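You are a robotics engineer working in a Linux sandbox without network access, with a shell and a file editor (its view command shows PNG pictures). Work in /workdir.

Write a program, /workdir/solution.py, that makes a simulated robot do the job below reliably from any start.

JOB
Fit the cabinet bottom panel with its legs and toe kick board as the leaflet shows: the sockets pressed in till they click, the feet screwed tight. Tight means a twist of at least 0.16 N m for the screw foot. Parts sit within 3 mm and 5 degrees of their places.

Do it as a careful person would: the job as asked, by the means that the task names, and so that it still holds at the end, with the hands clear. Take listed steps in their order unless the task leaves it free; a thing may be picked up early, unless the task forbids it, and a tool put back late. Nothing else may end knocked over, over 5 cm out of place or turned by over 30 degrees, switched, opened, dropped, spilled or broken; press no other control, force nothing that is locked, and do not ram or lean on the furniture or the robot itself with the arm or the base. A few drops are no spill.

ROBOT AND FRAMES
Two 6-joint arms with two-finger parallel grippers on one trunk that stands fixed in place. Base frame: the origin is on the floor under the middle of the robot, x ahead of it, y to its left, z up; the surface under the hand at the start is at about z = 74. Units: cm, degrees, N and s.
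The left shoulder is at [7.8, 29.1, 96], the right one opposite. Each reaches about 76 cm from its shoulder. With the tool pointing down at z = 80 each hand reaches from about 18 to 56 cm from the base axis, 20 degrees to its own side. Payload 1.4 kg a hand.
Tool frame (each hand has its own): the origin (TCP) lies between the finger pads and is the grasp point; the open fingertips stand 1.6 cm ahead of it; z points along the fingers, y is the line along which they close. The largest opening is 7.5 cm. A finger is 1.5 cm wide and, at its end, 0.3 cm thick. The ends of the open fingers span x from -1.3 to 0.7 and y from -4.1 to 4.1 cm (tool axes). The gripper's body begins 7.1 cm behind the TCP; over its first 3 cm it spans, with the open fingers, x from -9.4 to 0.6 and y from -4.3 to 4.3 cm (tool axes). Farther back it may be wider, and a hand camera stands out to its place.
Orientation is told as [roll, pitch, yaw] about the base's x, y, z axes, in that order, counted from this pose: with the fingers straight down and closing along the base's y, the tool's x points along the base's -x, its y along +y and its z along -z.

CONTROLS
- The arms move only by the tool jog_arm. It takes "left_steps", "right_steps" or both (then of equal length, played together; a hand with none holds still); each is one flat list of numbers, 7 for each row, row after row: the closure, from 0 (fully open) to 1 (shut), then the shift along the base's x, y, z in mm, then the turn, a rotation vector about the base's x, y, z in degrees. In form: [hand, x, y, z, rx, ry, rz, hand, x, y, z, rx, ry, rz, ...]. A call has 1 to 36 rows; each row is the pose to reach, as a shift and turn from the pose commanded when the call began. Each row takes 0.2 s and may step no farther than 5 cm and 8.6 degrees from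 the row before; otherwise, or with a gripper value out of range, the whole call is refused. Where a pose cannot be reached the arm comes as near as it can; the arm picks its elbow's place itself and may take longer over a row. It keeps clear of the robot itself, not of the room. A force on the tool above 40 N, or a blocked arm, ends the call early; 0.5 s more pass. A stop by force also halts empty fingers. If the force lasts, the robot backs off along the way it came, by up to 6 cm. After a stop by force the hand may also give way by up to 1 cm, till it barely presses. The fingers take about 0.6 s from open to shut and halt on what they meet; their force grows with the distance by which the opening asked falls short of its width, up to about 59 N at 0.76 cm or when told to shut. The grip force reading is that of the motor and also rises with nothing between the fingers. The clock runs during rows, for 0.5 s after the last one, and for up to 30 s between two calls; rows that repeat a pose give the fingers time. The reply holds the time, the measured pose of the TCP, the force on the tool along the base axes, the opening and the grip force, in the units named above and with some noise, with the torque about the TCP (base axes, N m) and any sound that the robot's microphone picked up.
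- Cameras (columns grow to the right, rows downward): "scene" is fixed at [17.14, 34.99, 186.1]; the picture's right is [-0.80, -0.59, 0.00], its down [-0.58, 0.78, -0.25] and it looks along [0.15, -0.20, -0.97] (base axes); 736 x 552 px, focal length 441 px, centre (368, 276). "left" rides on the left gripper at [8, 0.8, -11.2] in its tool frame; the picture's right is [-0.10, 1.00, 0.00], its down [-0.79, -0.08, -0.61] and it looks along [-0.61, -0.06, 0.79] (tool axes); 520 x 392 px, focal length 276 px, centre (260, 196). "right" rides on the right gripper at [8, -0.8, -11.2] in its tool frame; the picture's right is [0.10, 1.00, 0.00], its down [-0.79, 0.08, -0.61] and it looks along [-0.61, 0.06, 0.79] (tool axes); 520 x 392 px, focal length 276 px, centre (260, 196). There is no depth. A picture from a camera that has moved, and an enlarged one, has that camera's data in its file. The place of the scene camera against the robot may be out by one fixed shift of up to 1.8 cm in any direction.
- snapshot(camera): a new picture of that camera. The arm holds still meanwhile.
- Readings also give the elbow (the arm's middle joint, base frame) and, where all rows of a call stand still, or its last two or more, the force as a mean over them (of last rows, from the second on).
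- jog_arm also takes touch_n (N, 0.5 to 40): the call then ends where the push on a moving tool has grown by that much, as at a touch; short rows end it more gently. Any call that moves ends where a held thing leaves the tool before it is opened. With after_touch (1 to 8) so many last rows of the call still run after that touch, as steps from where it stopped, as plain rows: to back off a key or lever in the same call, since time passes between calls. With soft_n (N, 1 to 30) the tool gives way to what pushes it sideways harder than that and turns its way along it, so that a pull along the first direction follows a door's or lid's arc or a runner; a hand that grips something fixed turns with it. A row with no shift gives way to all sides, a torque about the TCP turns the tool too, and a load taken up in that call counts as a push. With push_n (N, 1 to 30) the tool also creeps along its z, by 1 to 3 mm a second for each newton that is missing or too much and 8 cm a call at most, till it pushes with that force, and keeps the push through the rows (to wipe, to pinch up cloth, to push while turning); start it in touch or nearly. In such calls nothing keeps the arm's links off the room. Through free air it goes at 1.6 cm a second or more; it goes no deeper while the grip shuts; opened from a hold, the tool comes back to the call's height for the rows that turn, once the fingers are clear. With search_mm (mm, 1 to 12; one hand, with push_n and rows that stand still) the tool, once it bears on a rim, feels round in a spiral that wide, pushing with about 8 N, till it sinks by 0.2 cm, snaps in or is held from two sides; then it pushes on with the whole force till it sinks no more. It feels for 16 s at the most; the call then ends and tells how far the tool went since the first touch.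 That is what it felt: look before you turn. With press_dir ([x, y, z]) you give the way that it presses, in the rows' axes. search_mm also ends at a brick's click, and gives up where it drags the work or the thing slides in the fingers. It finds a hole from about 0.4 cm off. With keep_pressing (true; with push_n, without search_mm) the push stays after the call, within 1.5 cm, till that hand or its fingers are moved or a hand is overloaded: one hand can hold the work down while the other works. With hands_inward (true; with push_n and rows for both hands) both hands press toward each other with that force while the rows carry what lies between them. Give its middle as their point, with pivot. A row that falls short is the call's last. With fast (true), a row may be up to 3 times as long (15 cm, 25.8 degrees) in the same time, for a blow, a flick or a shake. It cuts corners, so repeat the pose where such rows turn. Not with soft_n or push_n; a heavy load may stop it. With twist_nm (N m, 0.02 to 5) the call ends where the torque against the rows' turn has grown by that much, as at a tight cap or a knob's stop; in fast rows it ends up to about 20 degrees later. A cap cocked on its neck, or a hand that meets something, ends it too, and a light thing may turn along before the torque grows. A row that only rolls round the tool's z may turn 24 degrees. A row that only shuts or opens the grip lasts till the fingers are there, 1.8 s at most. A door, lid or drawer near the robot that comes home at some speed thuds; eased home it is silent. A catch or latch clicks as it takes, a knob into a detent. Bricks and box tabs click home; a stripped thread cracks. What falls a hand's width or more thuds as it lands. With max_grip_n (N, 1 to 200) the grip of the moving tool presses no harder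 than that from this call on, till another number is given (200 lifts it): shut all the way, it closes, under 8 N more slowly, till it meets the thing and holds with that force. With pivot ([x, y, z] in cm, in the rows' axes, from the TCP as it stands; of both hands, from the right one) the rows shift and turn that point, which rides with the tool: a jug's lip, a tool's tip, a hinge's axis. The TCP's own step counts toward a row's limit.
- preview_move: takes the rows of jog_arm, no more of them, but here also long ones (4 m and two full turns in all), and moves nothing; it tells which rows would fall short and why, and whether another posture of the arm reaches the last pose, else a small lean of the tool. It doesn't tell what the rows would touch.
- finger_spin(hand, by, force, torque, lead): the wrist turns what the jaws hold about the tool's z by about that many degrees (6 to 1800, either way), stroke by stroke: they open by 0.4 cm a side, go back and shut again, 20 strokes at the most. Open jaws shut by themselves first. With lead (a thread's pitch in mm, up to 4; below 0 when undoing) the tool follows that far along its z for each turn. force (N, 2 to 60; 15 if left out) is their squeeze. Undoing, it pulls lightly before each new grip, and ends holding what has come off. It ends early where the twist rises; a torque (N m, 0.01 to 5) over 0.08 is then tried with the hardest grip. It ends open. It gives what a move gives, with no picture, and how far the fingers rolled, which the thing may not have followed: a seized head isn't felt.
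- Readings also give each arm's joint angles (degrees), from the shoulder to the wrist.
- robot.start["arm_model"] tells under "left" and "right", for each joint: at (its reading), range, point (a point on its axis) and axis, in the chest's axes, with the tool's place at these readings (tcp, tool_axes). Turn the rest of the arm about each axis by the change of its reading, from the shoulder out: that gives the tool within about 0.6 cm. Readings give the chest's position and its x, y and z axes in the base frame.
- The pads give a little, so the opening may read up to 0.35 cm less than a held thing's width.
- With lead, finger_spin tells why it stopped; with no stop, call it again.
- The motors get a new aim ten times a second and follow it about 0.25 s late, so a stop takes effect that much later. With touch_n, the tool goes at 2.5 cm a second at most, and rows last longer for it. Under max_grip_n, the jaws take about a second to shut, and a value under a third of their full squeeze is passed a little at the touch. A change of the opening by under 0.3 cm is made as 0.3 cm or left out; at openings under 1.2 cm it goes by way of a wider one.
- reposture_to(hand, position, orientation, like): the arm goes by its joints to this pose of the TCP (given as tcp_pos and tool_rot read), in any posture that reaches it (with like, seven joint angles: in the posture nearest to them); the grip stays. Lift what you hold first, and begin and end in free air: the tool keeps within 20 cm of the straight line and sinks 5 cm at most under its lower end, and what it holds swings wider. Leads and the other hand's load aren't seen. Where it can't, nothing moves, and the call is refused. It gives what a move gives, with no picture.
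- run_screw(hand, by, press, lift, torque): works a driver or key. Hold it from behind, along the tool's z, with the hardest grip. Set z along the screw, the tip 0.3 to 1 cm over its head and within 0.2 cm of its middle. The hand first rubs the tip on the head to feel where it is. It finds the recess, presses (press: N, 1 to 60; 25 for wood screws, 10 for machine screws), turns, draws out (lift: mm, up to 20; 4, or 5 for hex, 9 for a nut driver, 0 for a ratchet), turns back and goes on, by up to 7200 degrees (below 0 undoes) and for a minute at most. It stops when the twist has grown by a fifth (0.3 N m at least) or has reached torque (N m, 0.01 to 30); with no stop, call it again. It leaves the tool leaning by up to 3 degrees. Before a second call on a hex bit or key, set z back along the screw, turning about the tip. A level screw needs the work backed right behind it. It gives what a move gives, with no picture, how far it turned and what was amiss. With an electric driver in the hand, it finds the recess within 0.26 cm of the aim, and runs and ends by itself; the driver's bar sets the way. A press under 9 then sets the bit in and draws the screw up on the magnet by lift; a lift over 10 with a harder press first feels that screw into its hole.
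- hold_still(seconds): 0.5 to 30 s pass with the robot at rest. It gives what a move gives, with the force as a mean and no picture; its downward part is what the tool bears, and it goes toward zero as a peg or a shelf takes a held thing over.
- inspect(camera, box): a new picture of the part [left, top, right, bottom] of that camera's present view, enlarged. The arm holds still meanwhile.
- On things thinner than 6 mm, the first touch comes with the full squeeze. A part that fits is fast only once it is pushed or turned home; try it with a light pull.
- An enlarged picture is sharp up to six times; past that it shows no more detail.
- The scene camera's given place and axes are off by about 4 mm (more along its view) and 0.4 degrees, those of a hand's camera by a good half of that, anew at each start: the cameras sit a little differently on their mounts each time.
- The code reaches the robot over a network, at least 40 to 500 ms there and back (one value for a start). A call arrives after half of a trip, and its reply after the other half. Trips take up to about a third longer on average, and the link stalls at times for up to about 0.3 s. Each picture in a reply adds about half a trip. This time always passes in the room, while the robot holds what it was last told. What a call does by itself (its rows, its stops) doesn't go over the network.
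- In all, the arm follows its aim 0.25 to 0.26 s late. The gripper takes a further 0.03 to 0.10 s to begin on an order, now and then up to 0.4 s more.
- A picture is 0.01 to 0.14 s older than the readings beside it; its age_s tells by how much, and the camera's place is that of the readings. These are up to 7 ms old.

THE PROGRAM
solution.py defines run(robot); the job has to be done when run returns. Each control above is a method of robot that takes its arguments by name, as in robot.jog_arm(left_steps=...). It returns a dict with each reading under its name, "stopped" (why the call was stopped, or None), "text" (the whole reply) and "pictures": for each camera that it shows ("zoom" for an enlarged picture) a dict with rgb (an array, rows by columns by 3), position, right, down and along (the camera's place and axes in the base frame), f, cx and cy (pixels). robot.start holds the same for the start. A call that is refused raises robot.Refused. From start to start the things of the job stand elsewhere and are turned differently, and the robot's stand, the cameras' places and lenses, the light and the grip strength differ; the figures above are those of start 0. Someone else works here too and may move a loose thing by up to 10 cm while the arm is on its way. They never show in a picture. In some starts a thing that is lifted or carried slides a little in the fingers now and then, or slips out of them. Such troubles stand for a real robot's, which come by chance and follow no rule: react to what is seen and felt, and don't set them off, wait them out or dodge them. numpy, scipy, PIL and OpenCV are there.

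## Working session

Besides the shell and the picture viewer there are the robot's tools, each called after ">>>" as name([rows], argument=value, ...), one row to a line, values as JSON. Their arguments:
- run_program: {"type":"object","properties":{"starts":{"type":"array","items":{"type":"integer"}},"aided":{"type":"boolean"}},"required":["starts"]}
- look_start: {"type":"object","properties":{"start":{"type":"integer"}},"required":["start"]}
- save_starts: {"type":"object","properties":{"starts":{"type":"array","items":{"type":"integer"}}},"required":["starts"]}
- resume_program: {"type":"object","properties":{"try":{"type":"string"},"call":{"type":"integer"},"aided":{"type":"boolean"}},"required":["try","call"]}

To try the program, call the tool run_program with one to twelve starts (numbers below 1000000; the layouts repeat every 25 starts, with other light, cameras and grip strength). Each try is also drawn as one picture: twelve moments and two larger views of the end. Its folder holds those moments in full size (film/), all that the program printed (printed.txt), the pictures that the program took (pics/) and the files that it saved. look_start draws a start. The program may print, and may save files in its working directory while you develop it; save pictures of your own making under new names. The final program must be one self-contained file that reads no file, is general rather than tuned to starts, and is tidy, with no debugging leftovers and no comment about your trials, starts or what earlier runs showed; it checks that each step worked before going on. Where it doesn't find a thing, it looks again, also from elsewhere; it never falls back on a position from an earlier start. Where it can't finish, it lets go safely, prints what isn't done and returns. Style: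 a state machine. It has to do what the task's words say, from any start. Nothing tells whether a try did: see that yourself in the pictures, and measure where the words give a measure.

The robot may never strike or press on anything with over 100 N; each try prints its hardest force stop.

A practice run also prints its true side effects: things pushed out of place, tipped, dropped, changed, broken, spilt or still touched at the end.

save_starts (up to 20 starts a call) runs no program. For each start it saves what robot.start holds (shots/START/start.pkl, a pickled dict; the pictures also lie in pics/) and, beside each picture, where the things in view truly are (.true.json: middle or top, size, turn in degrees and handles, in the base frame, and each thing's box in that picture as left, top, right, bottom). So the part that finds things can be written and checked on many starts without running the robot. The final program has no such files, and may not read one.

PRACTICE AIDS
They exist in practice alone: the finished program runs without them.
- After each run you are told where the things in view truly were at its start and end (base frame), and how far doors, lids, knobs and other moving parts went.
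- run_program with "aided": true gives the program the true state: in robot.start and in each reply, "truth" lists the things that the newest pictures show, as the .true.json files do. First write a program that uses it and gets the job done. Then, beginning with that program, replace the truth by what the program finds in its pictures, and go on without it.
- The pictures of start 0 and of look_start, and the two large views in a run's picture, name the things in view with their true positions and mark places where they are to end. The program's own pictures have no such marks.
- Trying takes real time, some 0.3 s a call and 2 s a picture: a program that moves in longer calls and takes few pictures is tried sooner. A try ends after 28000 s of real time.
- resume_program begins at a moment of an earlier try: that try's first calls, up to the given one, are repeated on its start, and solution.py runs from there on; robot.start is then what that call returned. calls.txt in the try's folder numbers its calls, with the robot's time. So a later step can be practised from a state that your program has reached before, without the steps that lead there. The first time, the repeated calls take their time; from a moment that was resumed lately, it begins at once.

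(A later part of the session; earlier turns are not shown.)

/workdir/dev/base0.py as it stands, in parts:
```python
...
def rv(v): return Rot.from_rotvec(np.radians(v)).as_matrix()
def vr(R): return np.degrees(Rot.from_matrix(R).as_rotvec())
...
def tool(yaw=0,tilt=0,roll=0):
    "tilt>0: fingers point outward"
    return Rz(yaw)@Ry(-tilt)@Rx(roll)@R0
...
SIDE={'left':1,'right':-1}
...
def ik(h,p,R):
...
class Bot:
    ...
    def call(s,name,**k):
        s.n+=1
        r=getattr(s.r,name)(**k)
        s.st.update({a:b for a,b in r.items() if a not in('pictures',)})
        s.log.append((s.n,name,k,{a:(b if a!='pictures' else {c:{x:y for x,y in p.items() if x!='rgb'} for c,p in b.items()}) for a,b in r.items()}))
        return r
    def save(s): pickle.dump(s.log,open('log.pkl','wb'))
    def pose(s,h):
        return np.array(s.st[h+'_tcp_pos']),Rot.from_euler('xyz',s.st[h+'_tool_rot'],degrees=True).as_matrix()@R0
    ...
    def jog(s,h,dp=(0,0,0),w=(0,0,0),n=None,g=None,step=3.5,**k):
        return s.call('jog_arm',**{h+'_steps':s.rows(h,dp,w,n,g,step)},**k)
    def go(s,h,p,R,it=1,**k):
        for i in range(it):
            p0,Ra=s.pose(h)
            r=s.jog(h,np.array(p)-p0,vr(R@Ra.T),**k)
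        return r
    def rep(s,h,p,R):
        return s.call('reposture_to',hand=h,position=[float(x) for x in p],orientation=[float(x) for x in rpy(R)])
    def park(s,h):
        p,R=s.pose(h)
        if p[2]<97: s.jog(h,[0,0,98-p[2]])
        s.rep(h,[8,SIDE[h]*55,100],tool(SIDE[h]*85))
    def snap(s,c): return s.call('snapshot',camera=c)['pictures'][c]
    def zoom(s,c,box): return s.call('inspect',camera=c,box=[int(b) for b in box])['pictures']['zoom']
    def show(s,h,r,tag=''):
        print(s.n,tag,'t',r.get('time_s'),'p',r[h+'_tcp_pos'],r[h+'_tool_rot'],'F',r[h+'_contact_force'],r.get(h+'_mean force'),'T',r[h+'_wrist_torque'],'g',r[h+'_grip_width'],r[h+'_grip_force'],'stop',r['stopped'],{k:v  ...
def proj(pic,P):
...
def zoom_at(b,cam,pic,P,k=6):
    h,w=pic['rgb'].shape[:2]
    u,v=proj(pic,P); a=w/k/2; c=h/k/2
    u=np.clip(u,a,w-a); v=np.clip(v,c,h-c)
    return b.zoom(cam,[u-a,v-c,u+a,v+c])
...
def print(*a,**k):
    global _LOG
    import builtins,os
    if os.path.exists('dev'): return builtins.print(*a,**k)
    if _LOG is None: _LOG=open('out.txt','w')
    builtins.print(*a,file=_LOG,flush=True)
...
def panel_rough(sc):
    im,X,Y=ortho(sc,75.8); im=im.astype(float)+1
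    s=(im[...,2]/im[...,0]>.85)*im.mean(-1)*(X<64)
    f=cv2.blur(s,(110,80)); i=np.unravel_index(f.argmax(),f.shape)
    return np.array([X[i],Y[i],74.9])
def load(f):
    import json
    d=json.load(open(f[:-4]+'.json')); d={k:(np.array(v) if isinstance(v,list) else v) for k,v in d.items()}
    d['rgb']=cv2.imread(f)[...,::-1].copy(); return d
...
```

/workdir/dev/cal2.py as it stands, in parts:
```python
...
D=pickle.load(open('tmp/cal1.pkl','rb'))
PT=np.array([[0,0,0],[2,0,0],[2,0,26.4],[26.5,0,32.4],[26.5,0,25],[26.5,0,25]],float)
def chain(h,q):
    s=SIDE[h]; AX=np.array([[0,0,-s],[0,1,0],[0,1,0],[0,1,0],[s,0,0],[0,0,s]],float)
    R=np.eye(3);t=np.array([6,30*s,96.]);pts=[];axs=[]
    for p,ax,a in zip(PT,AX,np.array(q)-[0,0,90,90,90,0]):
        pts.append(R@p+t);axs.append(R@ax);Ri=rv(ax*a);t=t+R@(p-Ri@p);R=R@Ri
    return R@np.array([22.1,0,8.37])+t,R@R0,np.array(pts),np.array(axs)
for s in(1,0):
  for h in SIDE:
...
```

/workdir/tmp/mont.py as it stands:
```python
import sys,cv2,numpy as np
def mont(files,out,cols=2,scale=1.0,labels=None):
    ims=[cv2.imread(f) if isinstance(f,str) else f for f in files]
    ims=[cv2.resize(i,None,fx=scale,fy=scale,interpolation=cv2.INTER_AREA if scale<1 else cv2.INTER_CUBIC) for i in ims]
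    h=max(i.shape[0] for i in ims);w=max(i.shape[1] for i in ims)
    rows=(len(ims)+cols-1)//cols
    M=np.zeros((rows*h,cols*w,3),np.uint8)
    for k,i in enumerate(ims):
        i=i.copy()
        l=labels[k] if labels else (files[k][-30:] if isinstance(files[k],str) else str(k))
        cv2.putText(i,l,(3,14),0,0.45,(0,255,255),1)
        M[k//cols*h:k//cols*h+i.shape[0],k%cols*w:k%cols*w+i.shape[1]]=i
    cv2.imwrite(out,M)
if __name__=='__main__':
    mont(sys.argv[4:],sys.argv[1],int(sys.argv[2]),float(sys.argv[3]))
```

>>> run_program(starts=[0], aided=true)

```text
start 0: the program crashed; ended at 61 s after 49 calls; force stops 0; side effects: lg socket2 is still touched; picture: runs/007_start0/film.png
truly, at the start (base frame, cm): plinth leg middle [61.2, -25.3, 75.5], turned -103.0 degrees; plinth leg middle [44.9, -40.9, 77.8], turned -90.0 degrees; plinth leg middle [49.2, -25.9, 77.8], turned 164.0 degrees; plinth leg middle [58.3, -17.6, 77.8], turned -141.0 degrees; kick clip middle [25.0, 14.8, 74.8], turned 0.0 degrees; kick clip middle [29.9, 39.4, 74.8], turned 22.0 degrees; toe kick board middle [41.9, -31.5, 79.4], turned 2.0 degrees; leg socket middle [60.9, 40.9, 75.8], turned 59.0 degrees; screw foot middle [22.8, -8.8, 75.6], turned 156.0 degrees; leg socket middle [39.5, 54.9, 75.8], turned -149.0 degrees; screw foot middle [23.4, -17.0, 75.6], turned 172.0 degrees; leg socket middle [60.1, 50.1, 75.8], turned -74.0 degrees; screw foot middle [57.4, 13.9, 75.6], turned 21.0 degrees; leg socket middle [50.0, 32.7, 76.6], turned -90.0 degrees; screw foot middle [36.1, -20.2, 75.8], turned -90.0 degrees; cabinet bottom panel middle [39.9, 10.0, 74.9], turned -90.0 degrees
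truly, at the end (base frame, cm): plinth leg middle [61.2, -25.3, 75.5], turned -103.0 degrees; plinth leg middle [44.9, -40.9, 77.8], turned -90.0 degrees; plinth leg middle [49.2, -25.9, 77.8], turned 164.0 degrees; kick clip middle [25.0, 14.8, 74.8], turned 0.0 degrees; kick clip middle [29.9, 39.4, 74.8], turned 22.0 degrees; toe kick board middle [41.9, -31.5, 79.4], turned 2.0 degrees; leg socket middle [60.9, 40.9, 75.8], turned 59.0 degrees; screw foot middle [22.8, -8.8, 75.6], turned 156.0 degrees; leg socket middle [37.6, 2.0, 90.8], turned 178.0 degrees; screw foot middle [23.4, -17.0, 75.6], turned 172.0 degrees; leg socket middle [60.1, 50.1, 75.8], turned -74.0 degrees; screw foot middle [57.4, 13.9, 75.6], turned 21.0 degrees; leg socket middle [50.0, 32.7, 76.6], turned -90.0 degrees; screw foot middle [36.1, -20.2, 75.8], turned -90.0 degrees; leg holder middle [40.0, -16.2, 74.9], turned -90.0 degrees; cabinet bottom panel middle [39.9, 10.0, 74.9], turned -90.0 degrees
Traceback (most recent call last):
  File "solution.py", line 125, in run
    b.rep(h,[38,2,92],tool(-60,0)); zoom_at(b,'right',pic,[38,2,91],3)
    ~~~~~^^^^^^^^^^^^^^^^^^^^^^^^^
  File "solution.py", line 63, in rep
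    return s.call('reposture_to',hand=h,position=[float(x) for x in p],orientation=[float(x) for x in rpy(R)])
           ~~~~~~^^^^^^^^^^^^^^^^^^^^^^^^^^^^^^^^^^^^^^^^^^^^^^^^^^^^^^^^^^^^^^^^^^^^^^^^^^^^^^^^^^^^^^^^^^^^^
  File "solution.py", line 43, in call
    r=getattr(s.r,name)(**k)
Refused: it found no way there; nothing moved
```

```bash
cd /workdir; cut -c1-250 runs/007_start0/out.txt | head -20; ls runs/007_start0/pics | grep png | tr '\n' ' '
```

```text
39  t 49.7 p [40.03, 54.68, 76.83] [-0.1, -0.1, 32.6] F [-1.4, 0.4, 0.4] None T [-0.05, 0.0, 0.01] g 7.5 0.0 stop None {}
41  t 52.3 p [40.0, 54.63, 76.68] [-0.1, -0.1, 32.6] F [-0.2, -1.0, 1.1] [0.54, 0.43, 0.38] T [-0.04, 0.0, 0.01] g 4.32 58.8 stop None {}
000_left.png 000_right.png 000_scene.png 007_right.png 008_zoom.png 014_right.png 015_zoom.png 021_right.png 023_zoom.png 029_left.png 031_left.png 034_left.png 036_left.png 038_left.png 045_left.png 048_left.png 051_left.png 053_left.png 057_right.png 058_zoom.png 
```

```bash
cd /workdir; python3 tmp/mont.py tmp/m2.png 3 1 runs/007_start0/pics/0{08_zoom,15_zoom,23_zoom,34_left,45_left,48_left,53_left,57_right,58_zoom}.png
```

```text
(no output)
```

View /workdir/tmp/m2.png

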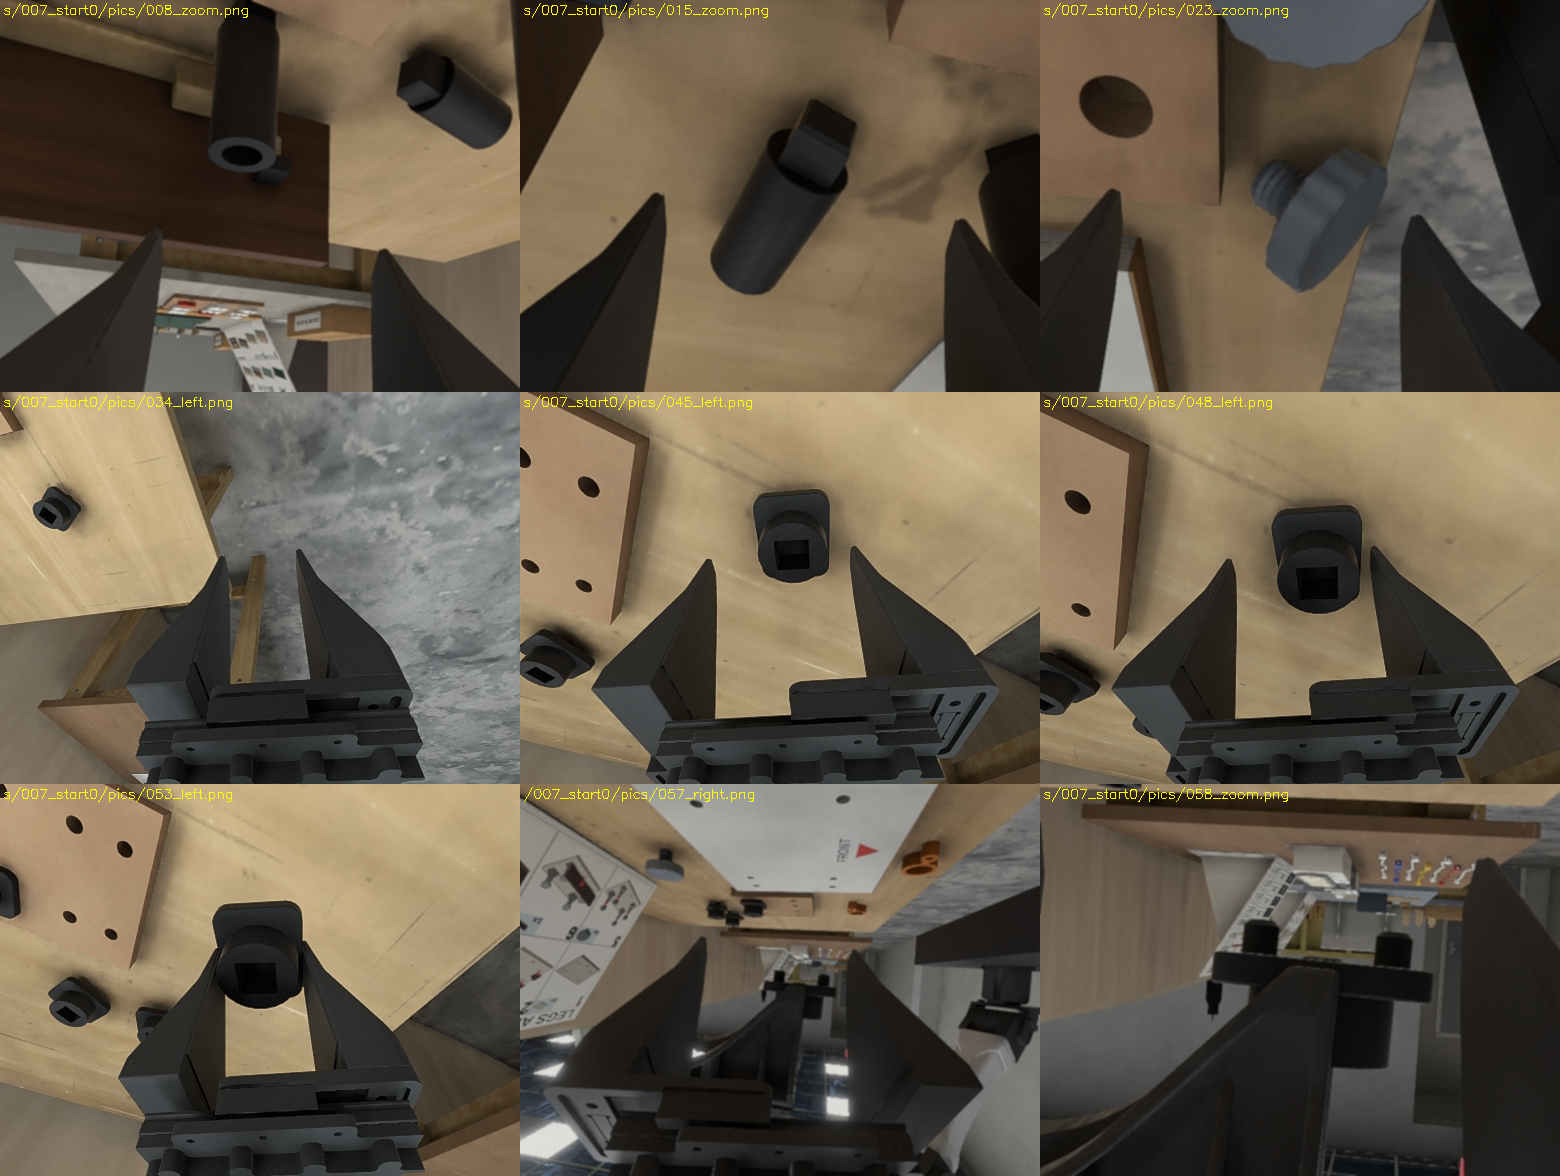

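```bash
cd /workdir; cat > dev/e3.py <<'E'
def run(robot):
    b=Bot(robot)
    for h in SIDE: b.park(h)
    h='left'; R=tool(-20,10); c=np.array([42,12,82.])
    b.rep(h,c+[0,0,8],R); b.jog(h,g=1,n=3)
    def e(tag,r,c):
        p,Ra=b.pose(h); print(tag,'%.1f'%r['time_s'],(p-c)*10,vr(Ra@R.T),r[h+'_contact_force'],r.get(h+'_mean force'),r['stopped'],[k for k in r if not k.startswith(('left','right','chest','text','time_s','stopped','pictures','truth'))])
    for i in range(4): e('go',b.go(h,c,R),c)
    for ax in range(3):
        d=np.eye(3)[ax]*.1
        for s in [1,1,1,1,-1,-1,-1,-1]: e('step%d %d'%(ax,s),b.jog(h,d*s),c)
    for i in range(2): e('go',b.go(h,c,R),c)
    e('down3',b.jog(h,[0,0,-3],n=4),c)
    e('touch',b.jog(h,[0,0,-3],n=8,touch_n=4),c)
    e('still',b.jog(h,n=3),c)
    for i in range(6): e('push2',b.jog(h,[0,0,-.2],n=2),c)
    e('up',b.jog(h,[0,0,2],n=2),c)
    e('push_n',b.jog(h,n=10,push_n=15,press_dir=[0,0,-1]),c)
    e('still',b.jog(h,n=3),c)
    e('side',b.jog(h,[0,1,0],n=5,push_n=15,press_dir=[0,0,-1]),c)
    b.jog(h,[0,0,8]); b.jog(h,g=0,n=3)
    def view(h,p,R,P,k):
        b.rep(h,np.array(p)+[0,0,8],R); b.go(h,p,R,it=2); pic=b.snap(h); zoom_at(b,h,pic,P,k); b.jog(h,[0,0,12])
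    view(h,[56,12,81],tool(0,40),[57.4,13.9,75.5],3)
    view(h,[26,13,80],tool(-90,20),[25,14.8,75],3)
    view(h,[37,55,81],tool(20,40),[39.5,54.9,75.5],3)
    b.park(h); h='right'
    b.rep(h,[42,-31.4,95],tool(0)); b.snap(h); b.go(h,[42,-31.9,86],tool(0),it=2); b.snap(h);  b.go(h,[42,-31.9,83],tool(0),it=2); b.show(h,b.jog(h,g=1,n=4)); b.snap(h)
    b.show(h,b.jog(h,[0,0,12]));b.show(h,b.jog(h,n=4)); b.snap(h)
    b.go(h,[42,-5,98],tool(0))
    b.rep('left',[42,18,96],tool(-85,50)); pic=b.snap('left'); zoom_at(b,'left',pic,[31.5,-4,94],4); zoom_at(b,'left',pic,[52.5,-4,94],4)
    b.go(h,[42,-5,98],tool(60)); pic=b.snap('left'); zoom_at(b,'left',pic,[46.5,4.5,94],3)
    b.save()
E
cat dev/base0.py dev/e3.py > solution.py
```

```text
(no output)
```

>>> run_program(starts=[0], aided=true)

```text
start 0: the program ran to its end; ended at 111 s after 89 calls; force stops 0; side effects: lg kick is still touched; picture: runs/008_start0/film.png
truly, at the start (base frame, cm): plinth leg middle [61.2, -25.3, 75.5], turned -103.0 degrees; plinth leg middle [44.9, -40.9, 77.8], turned -90.0 degrees; plinth leg middle [49.2, -25.9, 77.8], turned 164.0 degrees; plinth leg middle [58.3, -17.6, 77.8], turned -141.0 degrees; kick clip middle [25.0, 14.8, 74.8], turned 0.0 degrees; kick clip middle [29.9, 39.4, 74.8], turned 22.0 degrees; toe kick board middle [41.9, -31.5, 79.4], turned 2.0 degrees; leg socket middle [60.9, 40.9, 75.8], turned 59.0 degrees; screw foot middle [22.8, -8.8, 75.6], turned 156.0 degrees; leg socket middle [39.5, 54.9, 75.8], turned -149.0 degrees; screw foot middle [23.4, -17.0, 75.6], turned 172.0 degrees; leg socket middle [60.1, 50.1, 75.8], turned -74.0 degrees; screw foot middle [57.4, 13.9, 75.6], turned 21.0 degrees; leg socket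 middle [50.0, 32.7, 76.6], turned -90.0 degrees; screw foot middle [36.1, -20.2, 75.8], turned -90.0 degrees; cabinet bottom panel middle [39.9, 10.0, 74.9], turned -90.0 degrees
truly, at the end (base frame, cm): plinth leg middle [61.2, -25.3, 75.5], turned -103.0 degrees; plinth leg middle [44.9, -40.9, 77.8], turned -90.0 degrees; plinth leg middle [49.2, -25.9, 77.8], turned 164.0 degrees; plinth leg middle [58.3, -17.6, 77.8], turned -141.0 degrees; kick clip middle [25.0, 14.8, 74.8], turned 0.0 degrees; kick clip middle [29.9, 39.4, 74.8], turned 22.0 degrees; toe kick board middle [41.9, -10.9, 93.5], turned 5.0 degrees; leg socket middle [60.9, 40.9, 75.8], turned 59.0 degrees; screw foot middle [22.8, -8.8, 75.6], turned 156.0 degrees; leg socket middle [39.5, 54.9, 75.8], turned -149.0 degrees; screw foot middle [23.4, -17.0, 75.6], turned 172.0 degrees; leg socket middle [60.1, 50.1, 75.8], turned -74.0 degrees; screw foot middle [57.4, 13.9, 75.6], turned 21.0 degrees; leg socket middle [50.0, 32.7, 76.6], turned -90.0 degrees; screw foot middle [36.1, -20.2, 75.8], turned -90.0 degrees; leg holder middle [40.0, -16.2, 74.9], turned -90.0 degrees
```

```bash
cd /workdir; cut -c1-250 runs/008_start0/out.txt ; ls runs/008_start0/pics | grep png | tr '\n' ' '; python3 tmp/mont.py tmp/m2.png 3 1 $(ls runs/008_start0/pics/*.png | tail -n +4 | sed -n '2p;4p;6p;8p;10,20p' | head -12)
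```

```text
go 9.5 [-1.5  0.3  1.1] [-0.23 -0.34  0.18] [0.5, -1.5, 0.9] None None []
go 10.6 [ 1.   1.1 -0.2] [0.19 0.25 0.32] [-5.8, 2.2, 0.8] None None []
go 11.7 [1.3 0.7 0.2] [ 0.07  0.19 -0.  ] [-4.7, 0.7, -1.2] None None []
go 12.7 [ 0.8 -1.1  0. ] [ 0.03  0.09 -0.2 ] [0.2, 0.2, -0.9] None None []
step0 1 13.8 [ 0.8 -0.6 -0.3] [ 0.03  0.09 -0.1 ] [-1.3, 0.2, 1.0] None None []
step0 1 14.9 [ 1.2 -0.9  0.1] [ 0.03  0.09 -0.1 ] [-1.4, 0.9, -0.1] None None []
step0 1 15.9 [ 2.7 -1.   0.3] [-0.  -0.  -0.1] [-0.9, 0.6, 0.4] None None []
step0 1 17.0 [ 4.2 -1.1  0.3] [-0.03 -0.09 -0.1 ] [-2.7, 1.8, 0.4] None None []
step0 -1 18.1 [ 3.7 -1.3  0.3] [-0.  -0.  -0.1] [1.1, 0.4, 0.4] None None []
step0 -1 19.1 [ 1.5 -0.7 -1.9] [ 0.1   0.28 -0.2 ] [0.7, -1.0, 0.6] None None []
step0 -1 20.2 [ 0.7 -0.7 -2.1] [ 0.1   0.28 -0.2 ] [1.3, -1.6, -0.5] None None []
step0 -1 21.2 [-0.3 -0.5 -2.6] [ 0.23  0.34 -0.18] [1.7, -0.8, -0.4] None None []
step1 1 22.3 [-0.5  0.  -2.4] [ 0.26  0.44 -0.18] [1.3, -1.4, -0.4] None None []
step1 1 23.4 [-1.1  1.5 -3.7] [ 0.26  0.44 -0.18] [1.7, -1.1, -0.2] None None []
step1 1 24.4 [-1.1  1.  -2.5] [ 0.23  0.34 -0.28] [4.7, -1.6, -0.9] None None []
step1 1 25.5 [-2.2  2.6 -2.7] [ 0.26  0.44 -0.18] [2.4, -1.6, -0.7] None None []
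step1 -1 26.6 [-2.2  2.6 -2.8] [ 0.26  0.44 -0.18] [0.6, -0.7, -0.1] None None []
step1 -1 27.6 [-2.4  1.1 -2.6] [ 0.23  0.34 -0.28] [-0.7, 0.7, -0.7] None None []
step1 -1 28.7 [-1.6 -0.2 -1.7] [ 0.07  0.19 -0.3 ] [-4.2, 3.7, 0.5] None None []
step1 -1 29.8 [-1.3 -0.8 -0.9] [ 0.03  0.09 -0.3 ] [0.2, 0.8, -0.9] None None []
step2 1 30.8 [-1.3 -1.  -0.5] [ 0.03  0.09 -0.3 ] [1.2, -0.4, -1.1] None None []
step2 1 31.9 [-0.7 -0.4  0.4] [ 0.03  0.09 -0.2 ] [3.2, -3.0, 0.0] None None []
step2 1 33.0 [-1.2 -0.7  0.3] [ 0.1   0.28 -0.2 ] [0.8, -1.2, -0.1] None None []
step2 1 34.0 [-1.9  0.   0.5] [ 0.17  0.47 -0.2 ] [-2.2, 1.0, -0.7] None None []
step2 -1 35.1 [-2.  -0.4  0.5] [ 0.17  0.47 -0.2 ] [0.4, 0.1, -0.2] None None []
step2 -1 36.1 [-1.5 -0.4  0.6] [ 0.14  0.38 -0.2 ] [1.6, -0.2, 0.2] None None []
step2 -1 37.2 [-0.8 -0.5  0.5] [ 0.1   0.28 -0.2 ] [0.5, -0.2, 0.5] None None []
step2 -1 38.3 [-0.8 -0.5  0.6] [ 0.1   0.28 -0.2 ] [0.3, -0.9, -0.6] None None []
go 39.4 [ 0.1 -0.4 -1.3] [ 0.02 -0.22 -0.08] [-1.8, 0.9, 0.7] None None []
go 40.4 [ 0.3 -0.2 -0.3] [-0.03 -0.09 -0.1 ] [-1.6, -0.4, 0.2] None None []
down3 42.1 [  1.4  -1.5 -27.8] [-0.14 -0.38 -0.  ] [-1.3, 1.1, 0.4] None None []
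touch 44.3 [  0.7  -0.7 -44.8] [-0.14 -0.38 -0.  ] [0.3, -0.2, 1.3] None stopped in row 7 (left hand): the force on the tool changed by as much as was asked; the commanded pose now lies on the row's line, as far along as the tool got []
still 45.7 [  0.7  -0.6 -44.8] [-0.17 -0.47  0.  ] [1.0, -1.3, 0.5] [1.66, -1.39, 0.77] None []
push2 47.0 [  0.5  -1.  -44.9] [-0.17 -0.47  0.  ] [2.3, -1.6, 1.0] None None []
push2 48.2 [  0.5  -1.1 -45.1] [-0.17 -0.47  0.  ] [-0.1, -0.3, 2.1] None None []
push2 49.5 [  0.8  -0.4 -45.1] [-0.17 -0.47  0.  ] [-0.2, 0.6, 3.4] None None []
push2 50.8 [  0.6  -0.8 -45.2] [-0.17 -0.47  0.  ] [-0.3, 0.8, 4.3] None None []
push2 52.0 [  0.6  -0.4 -45.4] [-0.17 -0.47  0.  ] [0.1, -1.2, 4.7] None None []
push2 53.3 [  0.7  -0.3 -45.5] [-0.17 -0.47  0.1 ] [-1.5, 0.4, 5.5] None None []
up 54.6 [ -1.4   0.8 -40.4] [0.26 0.44 0.02] [-3.4, 1.9, 0.4] None None []
push_n 57.4 [  1.7  -1.6 -46.7] [-0.26 -0.44 -0.02] [-3.2, 2.0, 15.8] [-2.71, 1.32, 9.84] None []
still 58.9 [  1.8  -1.4 -46.6] [-0.26 -0.44 -0.02] [-4.2, 1.1, 13.2] [-3.81, 1.34, 14.0] None []
side 60.8 [  2.3   0.4 -47.2] [-1.72 -0.13  0.11] [-0.8, -1.0, 15.9] None None []
77  t 98.2 p [41.94, -31.88, 82.89] [-0.1, 0.1, -0.2] F [-0.7, 0.8, 0.6] [-0.39, -0.04, 0.05] T [0.01, -0.06, 0.03] g 1.17 58.6 stop None {}
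79  t 100.4 p [41.93, -31.86, 93.91] [-0.1, 0.7, -0.3] F [-2.0, 1.0, -4.2] None T [0.02, -0.09, 0.01] g 1.17 58.9 stop None {}
80  t 102.0 p [41.96, -31.86, 93.95] [-0.1, 0.5, -0.3] F [1.4, 0.1, -2.1] [1.17, -0.08, -2.44] T [0.0, 0.02, 0.01] g 1.17 59.2 stop None {}
000_left.png 000_right.png 000_scene.png 065_left.png 066_zoom.png 072_left.png 073_zoom.png 079_left.png 080_zoom.png 087_right.png 090_right.png 095_right.png 099_right.png 102_left.png 103_zoom.png 105_zoom.png 107_left.png 108_zoom.png 
```

View /workdir/tmp/m2.png

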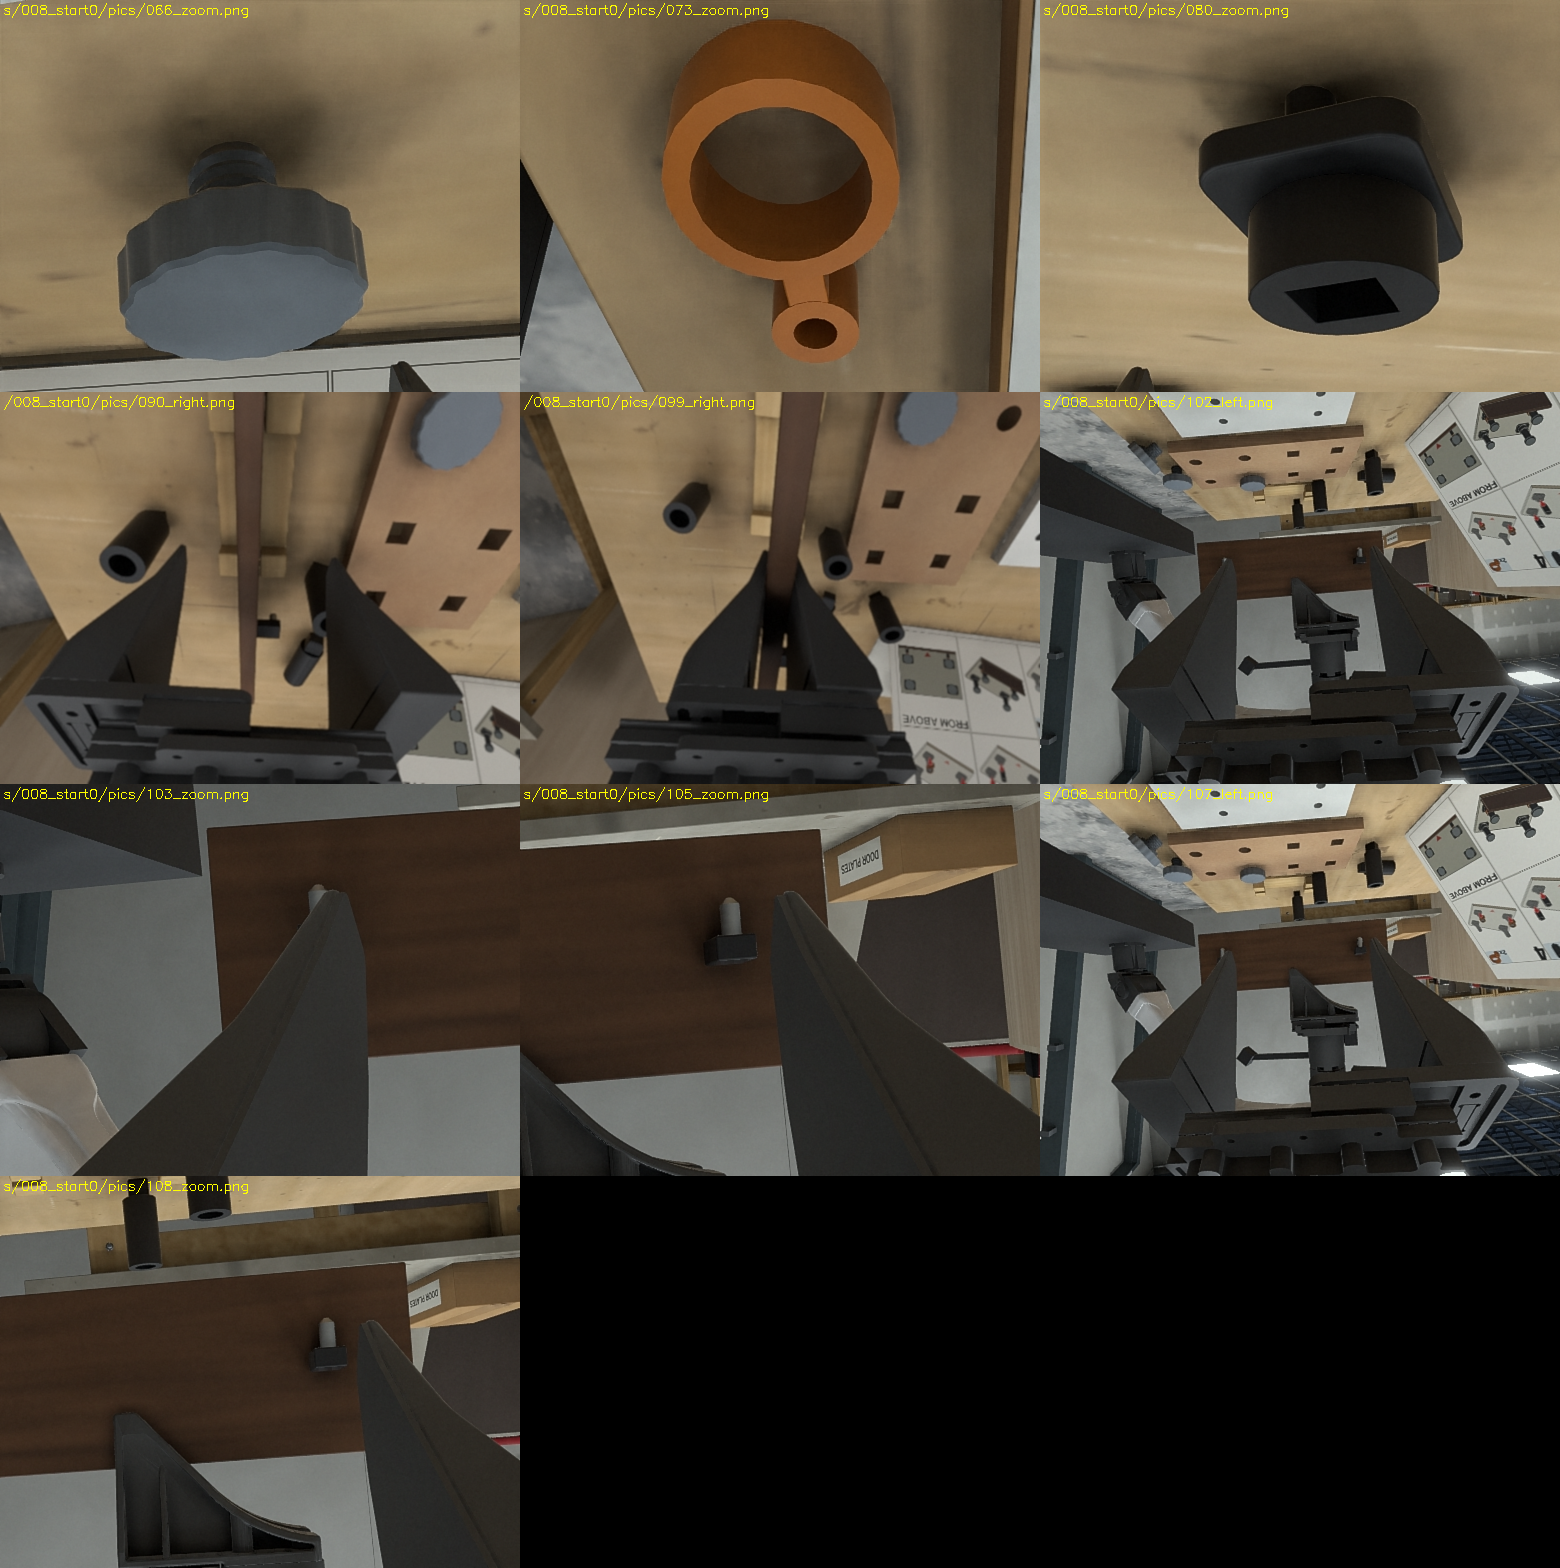

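```bash
cd /workdir; python3 - <<'E'
s=open('dev/cal2.py').read()
a=s.index('PT=np.array');b=s.index('for s in(1,0)')
open('dev/base0.py','a').write(s[a:b])
E
cat > dev/e4.py <<'E'
def run(robot):
    b=Bot(robot); D=[]
    for h in SIDE: b.park(h)
    sc=b.snap('scene'); pc=panel_rough(sc)
    for h,off,yaw,tilt in [('left',[0,3],-20,0),('left',[6,0],-20,30),('left',[3,0],40,15),('right',[0,-8],40,20)]:
        R=tool(yaw,tilt); c=np.r_[pc[:2]+off,84.]
        if h=='right': b.park('left')
        b.rep(h,c,R); b.jog(h,g=1,n=3); C=[c.copy(),R]
        def mv(p,Rn,n=3,tag=''):
            r=b.jog(h,p-C[0],vr(Rn@C[1].T),n=max(n,int(np.linalg.norm(p-C[0])/3+1),int(np.linalg.norm(vr(Rn@C[1].T))/8+1))); C[0]=p.copy();C[1]=Rn
            r=b.jog(h,n=2)
            pm,Rm=b.pose(h); q=ik(h,pm,Rm); qc=ik(h,p,Rn); _,_,pts,axs=chain(h,q)
            J=np.r_[np.cross(axs,pm-pts).T/100,axs.T]; W=np.r_[r[h+'_mean force'],r[h+'_wrist_torque']]
            D.append((h,q,qc,J,W)); print(tag,pm-c,vr(Rm@R.T),'dq',qc-q,'tau',-J.T@W,'W',W,r['stopped'])
        for z in [80,78,77,76,75,74,73]: mv(np.r_[c[:2],z],R,tag=z)
        for d,w in [([1,0,0],[0,0,0]),([0,1,0],[0,0,0]),([0,-1,0],[0,0,0]),([0,0,0],[0,3,0]),([0,0,0],[3,0,0])]: mv(np.r_[c[:2],74]+d,rv(w)@R,tag=str((d,w)))
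        mv(c+[0,0,3],R,tag='up')
    pickle.dump(D,open('D.pkl','wb'))
E
cat dev/base0.py dev/e4.py > solution.py
```

```text
(no output)
```

>>> run_program(starts=[1], aided=true)

```text
start 1: the program ran to its end; ended at 152 s after 119 calls; force stops 0; side effects: none; picture: runs/009_start1/film.png
truly, at the start (base frame, cm): plinth leg middle [28.5, -19.3, 77.8], turned -179.0 degrees; plinth leg middle [66.7, -11.4, 77.8], turned -33.0 degrees; plinth leg middle [68.7, -26.5, 77.8], turned 138.0 degrees; plinth leg middle [64.3, -1.4, 77.8], turned 92.0 degrees; kick clip middle [36.6, 26.0, 74.8], turned 129.0 degrees; kick clip middle [56.1, 44.5, 74.8], turned -174.0 degrees; toe kick board middle [48.0, -37.5, 79.4], turned -15.0 degrees; leg socket middle [64.7, 37.1, 75.8], turned 55.0 degrees; screw foot middle [28.7, -4.3, 75.6], turned 25.0 degrees; leg socket middle [32.4, 34.4, 75.8], turned -25.0 degrees; screw foot middle [28.7, 3.1, 75.6], turned -178.0 degrees; leg socket middle [43.1, 43.7, 75.8], turned -96.0 degrees; screw foot middle [41.1, -17.2, 75.8], turned -90.0 degrees; leg socket middle [53.6, 26.0, 76.6], turned -91.0 degrees; screw foot middle [41.1, -25.2, 75.8], turned -90.0 degrees; leg holder middle [45.0, -21.2, 74.9], turned -90.0 degrees
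truly, at the end (base frame, cm): plinth leg middle [66.7, -11.4, 77.8], turned -33.0 degrees; plinth leg middle [68.7, -26.5, 77.8], turned 138.0 degrees; plinth leg middle [64.3, -1.4, 77.8], turned 92.0 degrees; kick clip middle [36.6, 26.0, 74.8], turned 129.0 degrees; kick clip middle [56.1, 44.5, 74.8], turned -174.0 degrees; toe kick board middle [48.0, -37.5, 79.4], turned -15.0 degrees; leg socket middle [64.7, 37.1, 75.8], turned 55.0 degrees; screw foot middle [28.7, -4.3, 75.6], turned 25.0 degrees; leg socket middle [32.4, 34.4, 75.8], turned -25.0 degrees; screw foot middle [28.7, 3.1, 75.6], turned -178.0 degrees; leg socket middle [43.1, 43.7, 75.8], turned -96.0 degrees; leg socket middle [53.6, 26.0, 76.6], turned -91.0 degrees; cabinet bottom panel middle [44.9, 5.0, 74.9], turned -90.0 degrees; leg holder middle [45.0, -21.2, 74.9], turned -90.0 degrees; socket holder middle [49.7, 30.4, 74.9], turned -91.0 degrees; board holder middle [47.7, -38.6, 75.2], turned 165.0 degrees
```

```bash
cd /workdir; cut -c1-250 runs/009_start1/out.txt | sed -n 1,27p; python3 - <<'E'
import pickle,numpy as np
np.set_printoptions(precision=2,suppress=True)
D=pickle.load(open('runs/009_start1/D.pkl','rb'))
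dq=np.radians([d[2]-d[1] for d in D]);tau=np.array([-d[3].T@d[4] for d in D])
for j in range(6):
    A=np.c_[dq[:,j],np.ones(len(dq))];x=np.linalg.lstsq(A,tau[:,j],rcond=None)[0];print(j,x,(A@x-tau[:,j]).std(),np.degrees(abs(dq[:,j]).max()))
E
```

```text
80 [ 0.06 -0.04 -3.7 ] [-0.07 -0.19 -0.  ] dq [-0.02  0.27  0.23 -0.31 -0.04 -0.02] tau [ 0.05  0.17  0.07 -0.04  0.02 -0.05] W [ 0.02 -0.02  0.45  0.    0.03  0.05] None
78 [ 0.06 -0.07 -5.69] [-0.07 -0.19 -0.  ] dq [-0.05  0.28  0.24 -0.33 -0.04 -0.05] tau [ 0.01  0.11  0.03 -0.04  0.04 -0.03] W [-0.1   0.    0.32 -0.02  0.02  0.03] None
77 [ 0.09 -0.06 -6.65] [0. 0. 0.] dq [-0.01  0.07  0.72 -0.79  0.   -0.01] tau [-0.09  0.86  0.46 -0.02  0.03 -0.02] W [ 0.11 -0.35  1.95  0.02 -0.01  0.01] None
76 [ 0.1  -0.12 -6.71] [-0.03 -0.09 -0.  ] dq [-0.07  1.03  1.17 -2.09 -0.02 -0.07] tau [-0.08  2.14  1.36  0.18  0.05 -0.03] W [ 1.18 -0.98  4.44  0.02 -0.02  0.01] None
75 [ 0.12 -0.12 -6.81] [-0.03 -0.09 -0.  ] dq [-0.06  1.95  1.57 -3.42 -0.02 -0.06] tau [-0.12  3.45  1.74 -0.22  0.08 -0.02] W [ 0.37 -0.55  8.08  0.04  0.    0.  ] None
74 [ 0.11 -0.08 -6.89] [-0.03 -0.09 -0.  ] dq [-0.02  3.07  1.65 -4.61 -0.02 -0.02] tau [-0.11  4.62  1.94 -0.67  0.08 -0.01] W [-0.92  0.23 11.43  0.03 -0.06  0.01] None
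73 [ 0.12 -0.08 -6.95] [-0.03 -0.09 -0.  ] dq [-0.02  4.16  1.82 -5.88 -0.02 -0.02] tau [-0.25  5.67  2.07 -1.15  0.13 -0.03] W [-2.34  0.72 14.61  0.05 -0.08  0.02] None
([1, 0, 0], [0, 0, 0]) [ 0.21 -0.02 -6.89] [ 0.33  1.48 -0.1 ] dq [-0.34  3.26  0.82 -5.52  0.46 -0.24] tau [-0.31  3.99  0.95 -1.41  0.15 -0.  ] W [-3.49  1.29 11.21  0.04 -0.04  0.  ] None
([0, 1, 0], [0, 0, 0]) [ 0.16  0.07 -6.86] [-1.38 -0.56 -0.11] dq [-0.57  3.19  1.72 -3.73  0.91 -0.47] tau [-0.52  4.76  2.47 -0.21  0.23 -0.06] W [ 0.23 -1.52 11.07  0.08 -0.03 -0.01] None
([0, -1, 0], [0, 0, 0]) [ 0.   -0.34 -6.88] [ 0.68  0.39 -0.  ] dq [ 0.54  3.34  0.92 -4.94 -0.38  0.54] tau [ 0.5   3.96  1.   -1.32 -0.1   0.07] W [-2.36  2.79 11.04 -0.02 -0.01  0.01] None
([0, 0, 0], [0, 3, 0]) [ 0.17 -0.1  -6.88] [ 0.06  2.21 -0.19] dq [-0.17  3.47  0.85 -3.68 -0.45 -0.  ] tau [-0.1   3.79  1.2  -1.03  0.06  0.  ] W [-1.95  0.92 10.08  0.07 -0.04  0.  ] None
([0, 0, 0], [3, 0, 0]) [ 0.08 -0.22 -6.91] [ 2.25  0.03 -0.31] dq [ 0.02  3.16  1.36 -4.15  0.65  0.35] tau [ 0.05  4.68  2.33 -0.37  0.04  0.03] W [ 0.94 -0.43 10.99  0.02  0.09 -0.01] None
up [-0.11  0.03  2.77] [ 0.38  0.18 -0.1 ] dq [-0.13 -0.17 -0.26  0.08 -0.24 -0.03] tau [-0.03 -0.29 -0.21 -0.06 -0.   -0.02] W [-0.32  0.06 -0.6   0.02  0.    0.02] None
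80 [ 0.16  0.01 -3.66] [-0.35 -0.19  0.05] dq [ 0.18  0.33  0.16 -0.14  0.23  0.02] tau [ 0.04  0.28  0.22  0.07 -0.01  0.03] W [ 0.27  0.01  0.58  0.01  0.03 -0.03] None
78 [ 0.13  0.   -5.65] [-0.31 -0.1   0.05] dq [ 0.16  0.36  0.18 -0.29  0.24 -0.01] tau [-0.01  0.23  0.02 -0.05  0.01 -0.04] W [-0.45  0.17  0.62 -0.02  0.    0.03] None
77 [ 0.31 -0.14 -6.1 ] [-0.48 -0.57 -0.05] dq [ 0.1   0.9   0.45 -0.6   0.17  0.08] tau [ 0.01  1.17  0.39 -0.1  -0.02  0.05] W [-0.92  0.64  3.02  0.05  0.08 -0.03] None
76 [ 0.66 -0.36 -6.18] [-1.1  -1.52 -0.01] dq [ 0.1   1.94  0.53 -0.6   0.16  0.03] tau [ 0.04  2.26  0.79 -0.1  -0.02  0.01] W [-1.81  1.2   5.64  0.01  0.11 -0.01] None
75 [ 1.17 -0.65 -6.2 ] [-1.61 -2.71  0.03] dq [ 0.06  2.83  0.94 -0.61 -0.05  0.06] tau [-0.07  3.1   1.07 -0.13 -0.03  0.04] W [-2.71  1.5   7.71  0.07  0.13 -0.02] None
74 [ 1.87 -1.02 -6.27] [-2.37 -4.35  0.02] dq [ 0.05  3.57  1.24  0.16 -0.23  0.18] tau [-0.05  4.52  1.72  0.04 -0.08  0.05] W [-3.5   2.01 10.72  0.07  0.11 -0.01] None
73 [ 2.45 -1.33 -6.32] [-3.07 -5.59  0.04] dq [ 0.08  4.4   1.57  0.43 -0.28  0.22] tau [ 0.14  5.75  2.22  0.14 -0.13  0.  ] W [-4.3   2.8  13.42  0.03  0.15  0.03] None
([1, 0, 0], [0, 0, 0]) [ 2.84 -1.32 -6.24] [-2.7  -4.77 -0.09] dq [-0.26  3.53  0.99  0.95 -0.25 -0.04] tau [-0.46  3.79  0.91 -0.36 -0.02  0.03] W [-5.35  2.09  9.57  0.11  0.03  0.03] None
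([0, 1, 0], [0, 0, 0]) [ 2.73 -1.25 -6.17] [-4.14 -6.7  -0.22] dq [-0.59  2.63  1.97  3.25 -0.14 -0.35] tau [-0.8   4.18  2.65  0.91  0.15 -0.06] W [-0.56 -1.47  8.2   0.08  0.03  0.02] None
([0, -1, 0], [0, 0, 0]) [ 2.57 -1.74 -6.24] [-2.24 -6.    0.54] dq [ 0.41  3.34  0.95  2.03 -1.23  0.63] tau [ 0.51  4.04  1.53  0.1  -0.25  0.11] W [-2.74  2.88  9.32  0.    0.03 -0.05] None
([0, 0, 0], [0, 3, 0]) [ 2.8  -1.45 -6.21] [-2.99 -3.93  0.44] dq [-0.16  3.06  1.28  3.12 -1.27 -0.03] tau [-0.02  3.81  1.64  0.21 -0.13  0.02] W [-2.52  1.36  8.46  0.07 -0.04  0.04] None
([0, 0, 0], [3, 0, 0]) [ 2.68 -1.59 -6.23] [-0.63 -6.27  0.34] dq [ 0.    2.94  1.52  2.79 -0.4   0.05] tau [-0.09  4.3   2.61  0.8  -0.09 -0.05] W [-0.14 -0.23  8.53  0.01  0.08  0.05] None
up [-0.07 -0.06  2.63] [ 0.59  0.1  -0.2 ] dq [-0.25 -0.5   0.06  0.06 -0.42  0.17] tau [ 0.02 -0.24 -0.1   0.02  0.    0.02] W [ 0.27 -0.07 -0.56  0.    0.   -0.02] None
80 [ 0.09  0.02 -3.84] [-0.23 -0.32 -0.1 ] dq [ 0.09  0.41 -0.39  0.43  0.03  0.19] tau [ 0.01 -0.15 -0.52 -0.47  0.03  0.06] W [-1.58  0.98  0.37 -0.01  0.03  0.02] None
0 [59.7  -0.01] 0.11275065022032635 0.6321963753815965
1 [74.87  0.08] 0.46899943624592516 4.959281359358577
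2 [74.83  0.06] 0.48121356623133915 2.1778593913602293
3 [10.08  0.01] 0.3012923313199572 5.876795825478958
4 [9.54 0.02] 0.0683826941571766 1.2715251305685342
5 [10.26 -0.01] 0.03844062917948076 1.4300898678571912
```

```bash
cd /workdir; cat > dev/e5.py <<'E'
def run(robot):
    b=Bot(robot); D=[]
    for h in SIDE: b.park(h)
    sc=b.snap('scene'); pc=panel_rough(sc)
    for h in SIDE:
        b.rep(h,np.r_[pc[:2]+[-3,0],83],tool(-10*SIDE[h],-15))
        for g in [0,.4,.8]:
            r=b.jog(h,g=g,n=4); print(h,r[h+'_grip_width']); b.snap(h); b.zoom(h,[173,110,347,241])
        b.jog(h,g=0,n=3); b.park(h)
    b.rep('right',[40,-8,90],tool(0)); b.go('right',[40,-8,90],tool(0),it=2)
    b.rep('left',[42,20,96],tool(-90,58)); pic=b.snap('left'); zoom_at(b,'left',pic,[41,-8,102],2)
    b.rep('right',[40,-8,90],tool(90)); b.go('right',[40,-8,90],tool(90),it=2); pic=b.snap('left'); zoom_at(b,'left',pic,[41,-8,102],2)
    b.save()
E
cat dev/base0.py dev/e5.py > solution.py
```

```text
(no output)
```

>>> run_program(starts=[1], aided=true)

```text
start 1: the program crashed; ended at 6 s after 6 calls; force stops 0; side effects: none; picture: runs/010_start1/film.png
truly, at the start (base frame, cm): plinth leg middle [28.5, -19.3, 77.8], turned -179.0 degrees; plinth leg middle [66.7, -11.4, 77.8], turned -33.0 degrees; plinth leg middle [68.7, -26.5, 77.8], turned 138.0 degrees; plinth leg middle [64.3, -1.4, 77.8], turned 92.0 degrees; kick clip middle [36.6, 26.0, 74.8], turned 129.0 degrees; kick clip middle [56.1, 44.5, 74.8], turned -174.0 degrees; toe kick board middle [48.0, -37.5, 79.4], turned -15.0 degrees; leg socket middle [64.7, 37.1, 75.8], turned 55.0 degrees; screw foot middle [28.7, -4.3, 75.6], turned 25.0 degrees; leg socket middle [32.4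, 34.4, 75.8], turned -25.0 degrees; screw foot middle [28.7, 3.1, 75.6], turned -178.0 degrees; leg socket middle [43.1, 43.7, 75.8], turned -96.0 degrees; screw foot middle [41.1, -17.2, 75.8], turned -90.0 degrees; leg socket middle [53.6, 26.0, 76.6], turned -91.0 degrees; screw foot middle [41.1, -25.2, 75.8], turned -90.0 degrees; leg holder middle [45.0, -21.2, 74.9], turned -90.0 degrees
truly, at the end (base frame, cm): plinth leg middle [28.5, -19.3, 77.8], turned -179.0 degrees; plinth leg middle [66.7, -11.4, 77.8], turned -33.0 degrees; plinth leg middle [68.7, -26.5, 77.8], turned 138.0 degrees; plinth leg middle [64.3, -1.4, 77.8], turned 92.0 degrees; kick clip middle [36.6, 26.0, 74.8], turned 129.0 degrees; kick clip middle [56.1, 44.5, 74.8], turned -174.0 degrees; toe kick board middle [48.0, -37.5, 79.4], turned -15.0 degrees; leg socket middle [64.7, 37.1, 75.8], turned 55.0 degrees; screw foot middle [28.7, -4.3, 75.6], turned 25.0 degrees; leg socket middle [32.4, 34.4, 75.8], turned -25.0 degrees; screw foot middle [28.7, 3.1, 75.6], turned -178.0 degrees; leg socket middle [43.1, 43.7, 75.8], turned -96.0 degrees; screw foot middle [41.1, -17.2, 75.8], turned -90.0 degrees; leg socket middle [53.6, 26.0, 76.6], turned -91.0 degrees; screw foot middle [41.1, -25.2, 75.8], turned -90.0 degrees
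Traceback (most recent call last):
  File "solution.py", line 118, in run
    b.rep(h,np.r_[pc[:2]+[-3,0],83],tool(-10*SIDE[h],-15))
    ~~~~~^^^^^^^^^^^^^^^^^^^^^^^^^^^^^^^^^^^^^^^^^^^^^^^^^
  File "solution.py", line 63, in rep
    return s.call('reposture_to',hand=h,position=[float(x) for x in p],orientation=[float(x) for x in rpy(R)])
           ~~~~~~^^^^^^^^^^^^^^^^^^^^^^^^^^^^^^^^^^^^^^^^^^^^^^^^^^^^^^^^^^^^^^^^^^^^^^^^^^^^^^^^^^^^^^^^^^^^^
  File "solution.py", line 43, in call
    r=getattr(s.r,name)(**k)
Refused: it found no way there; nothing moved
```

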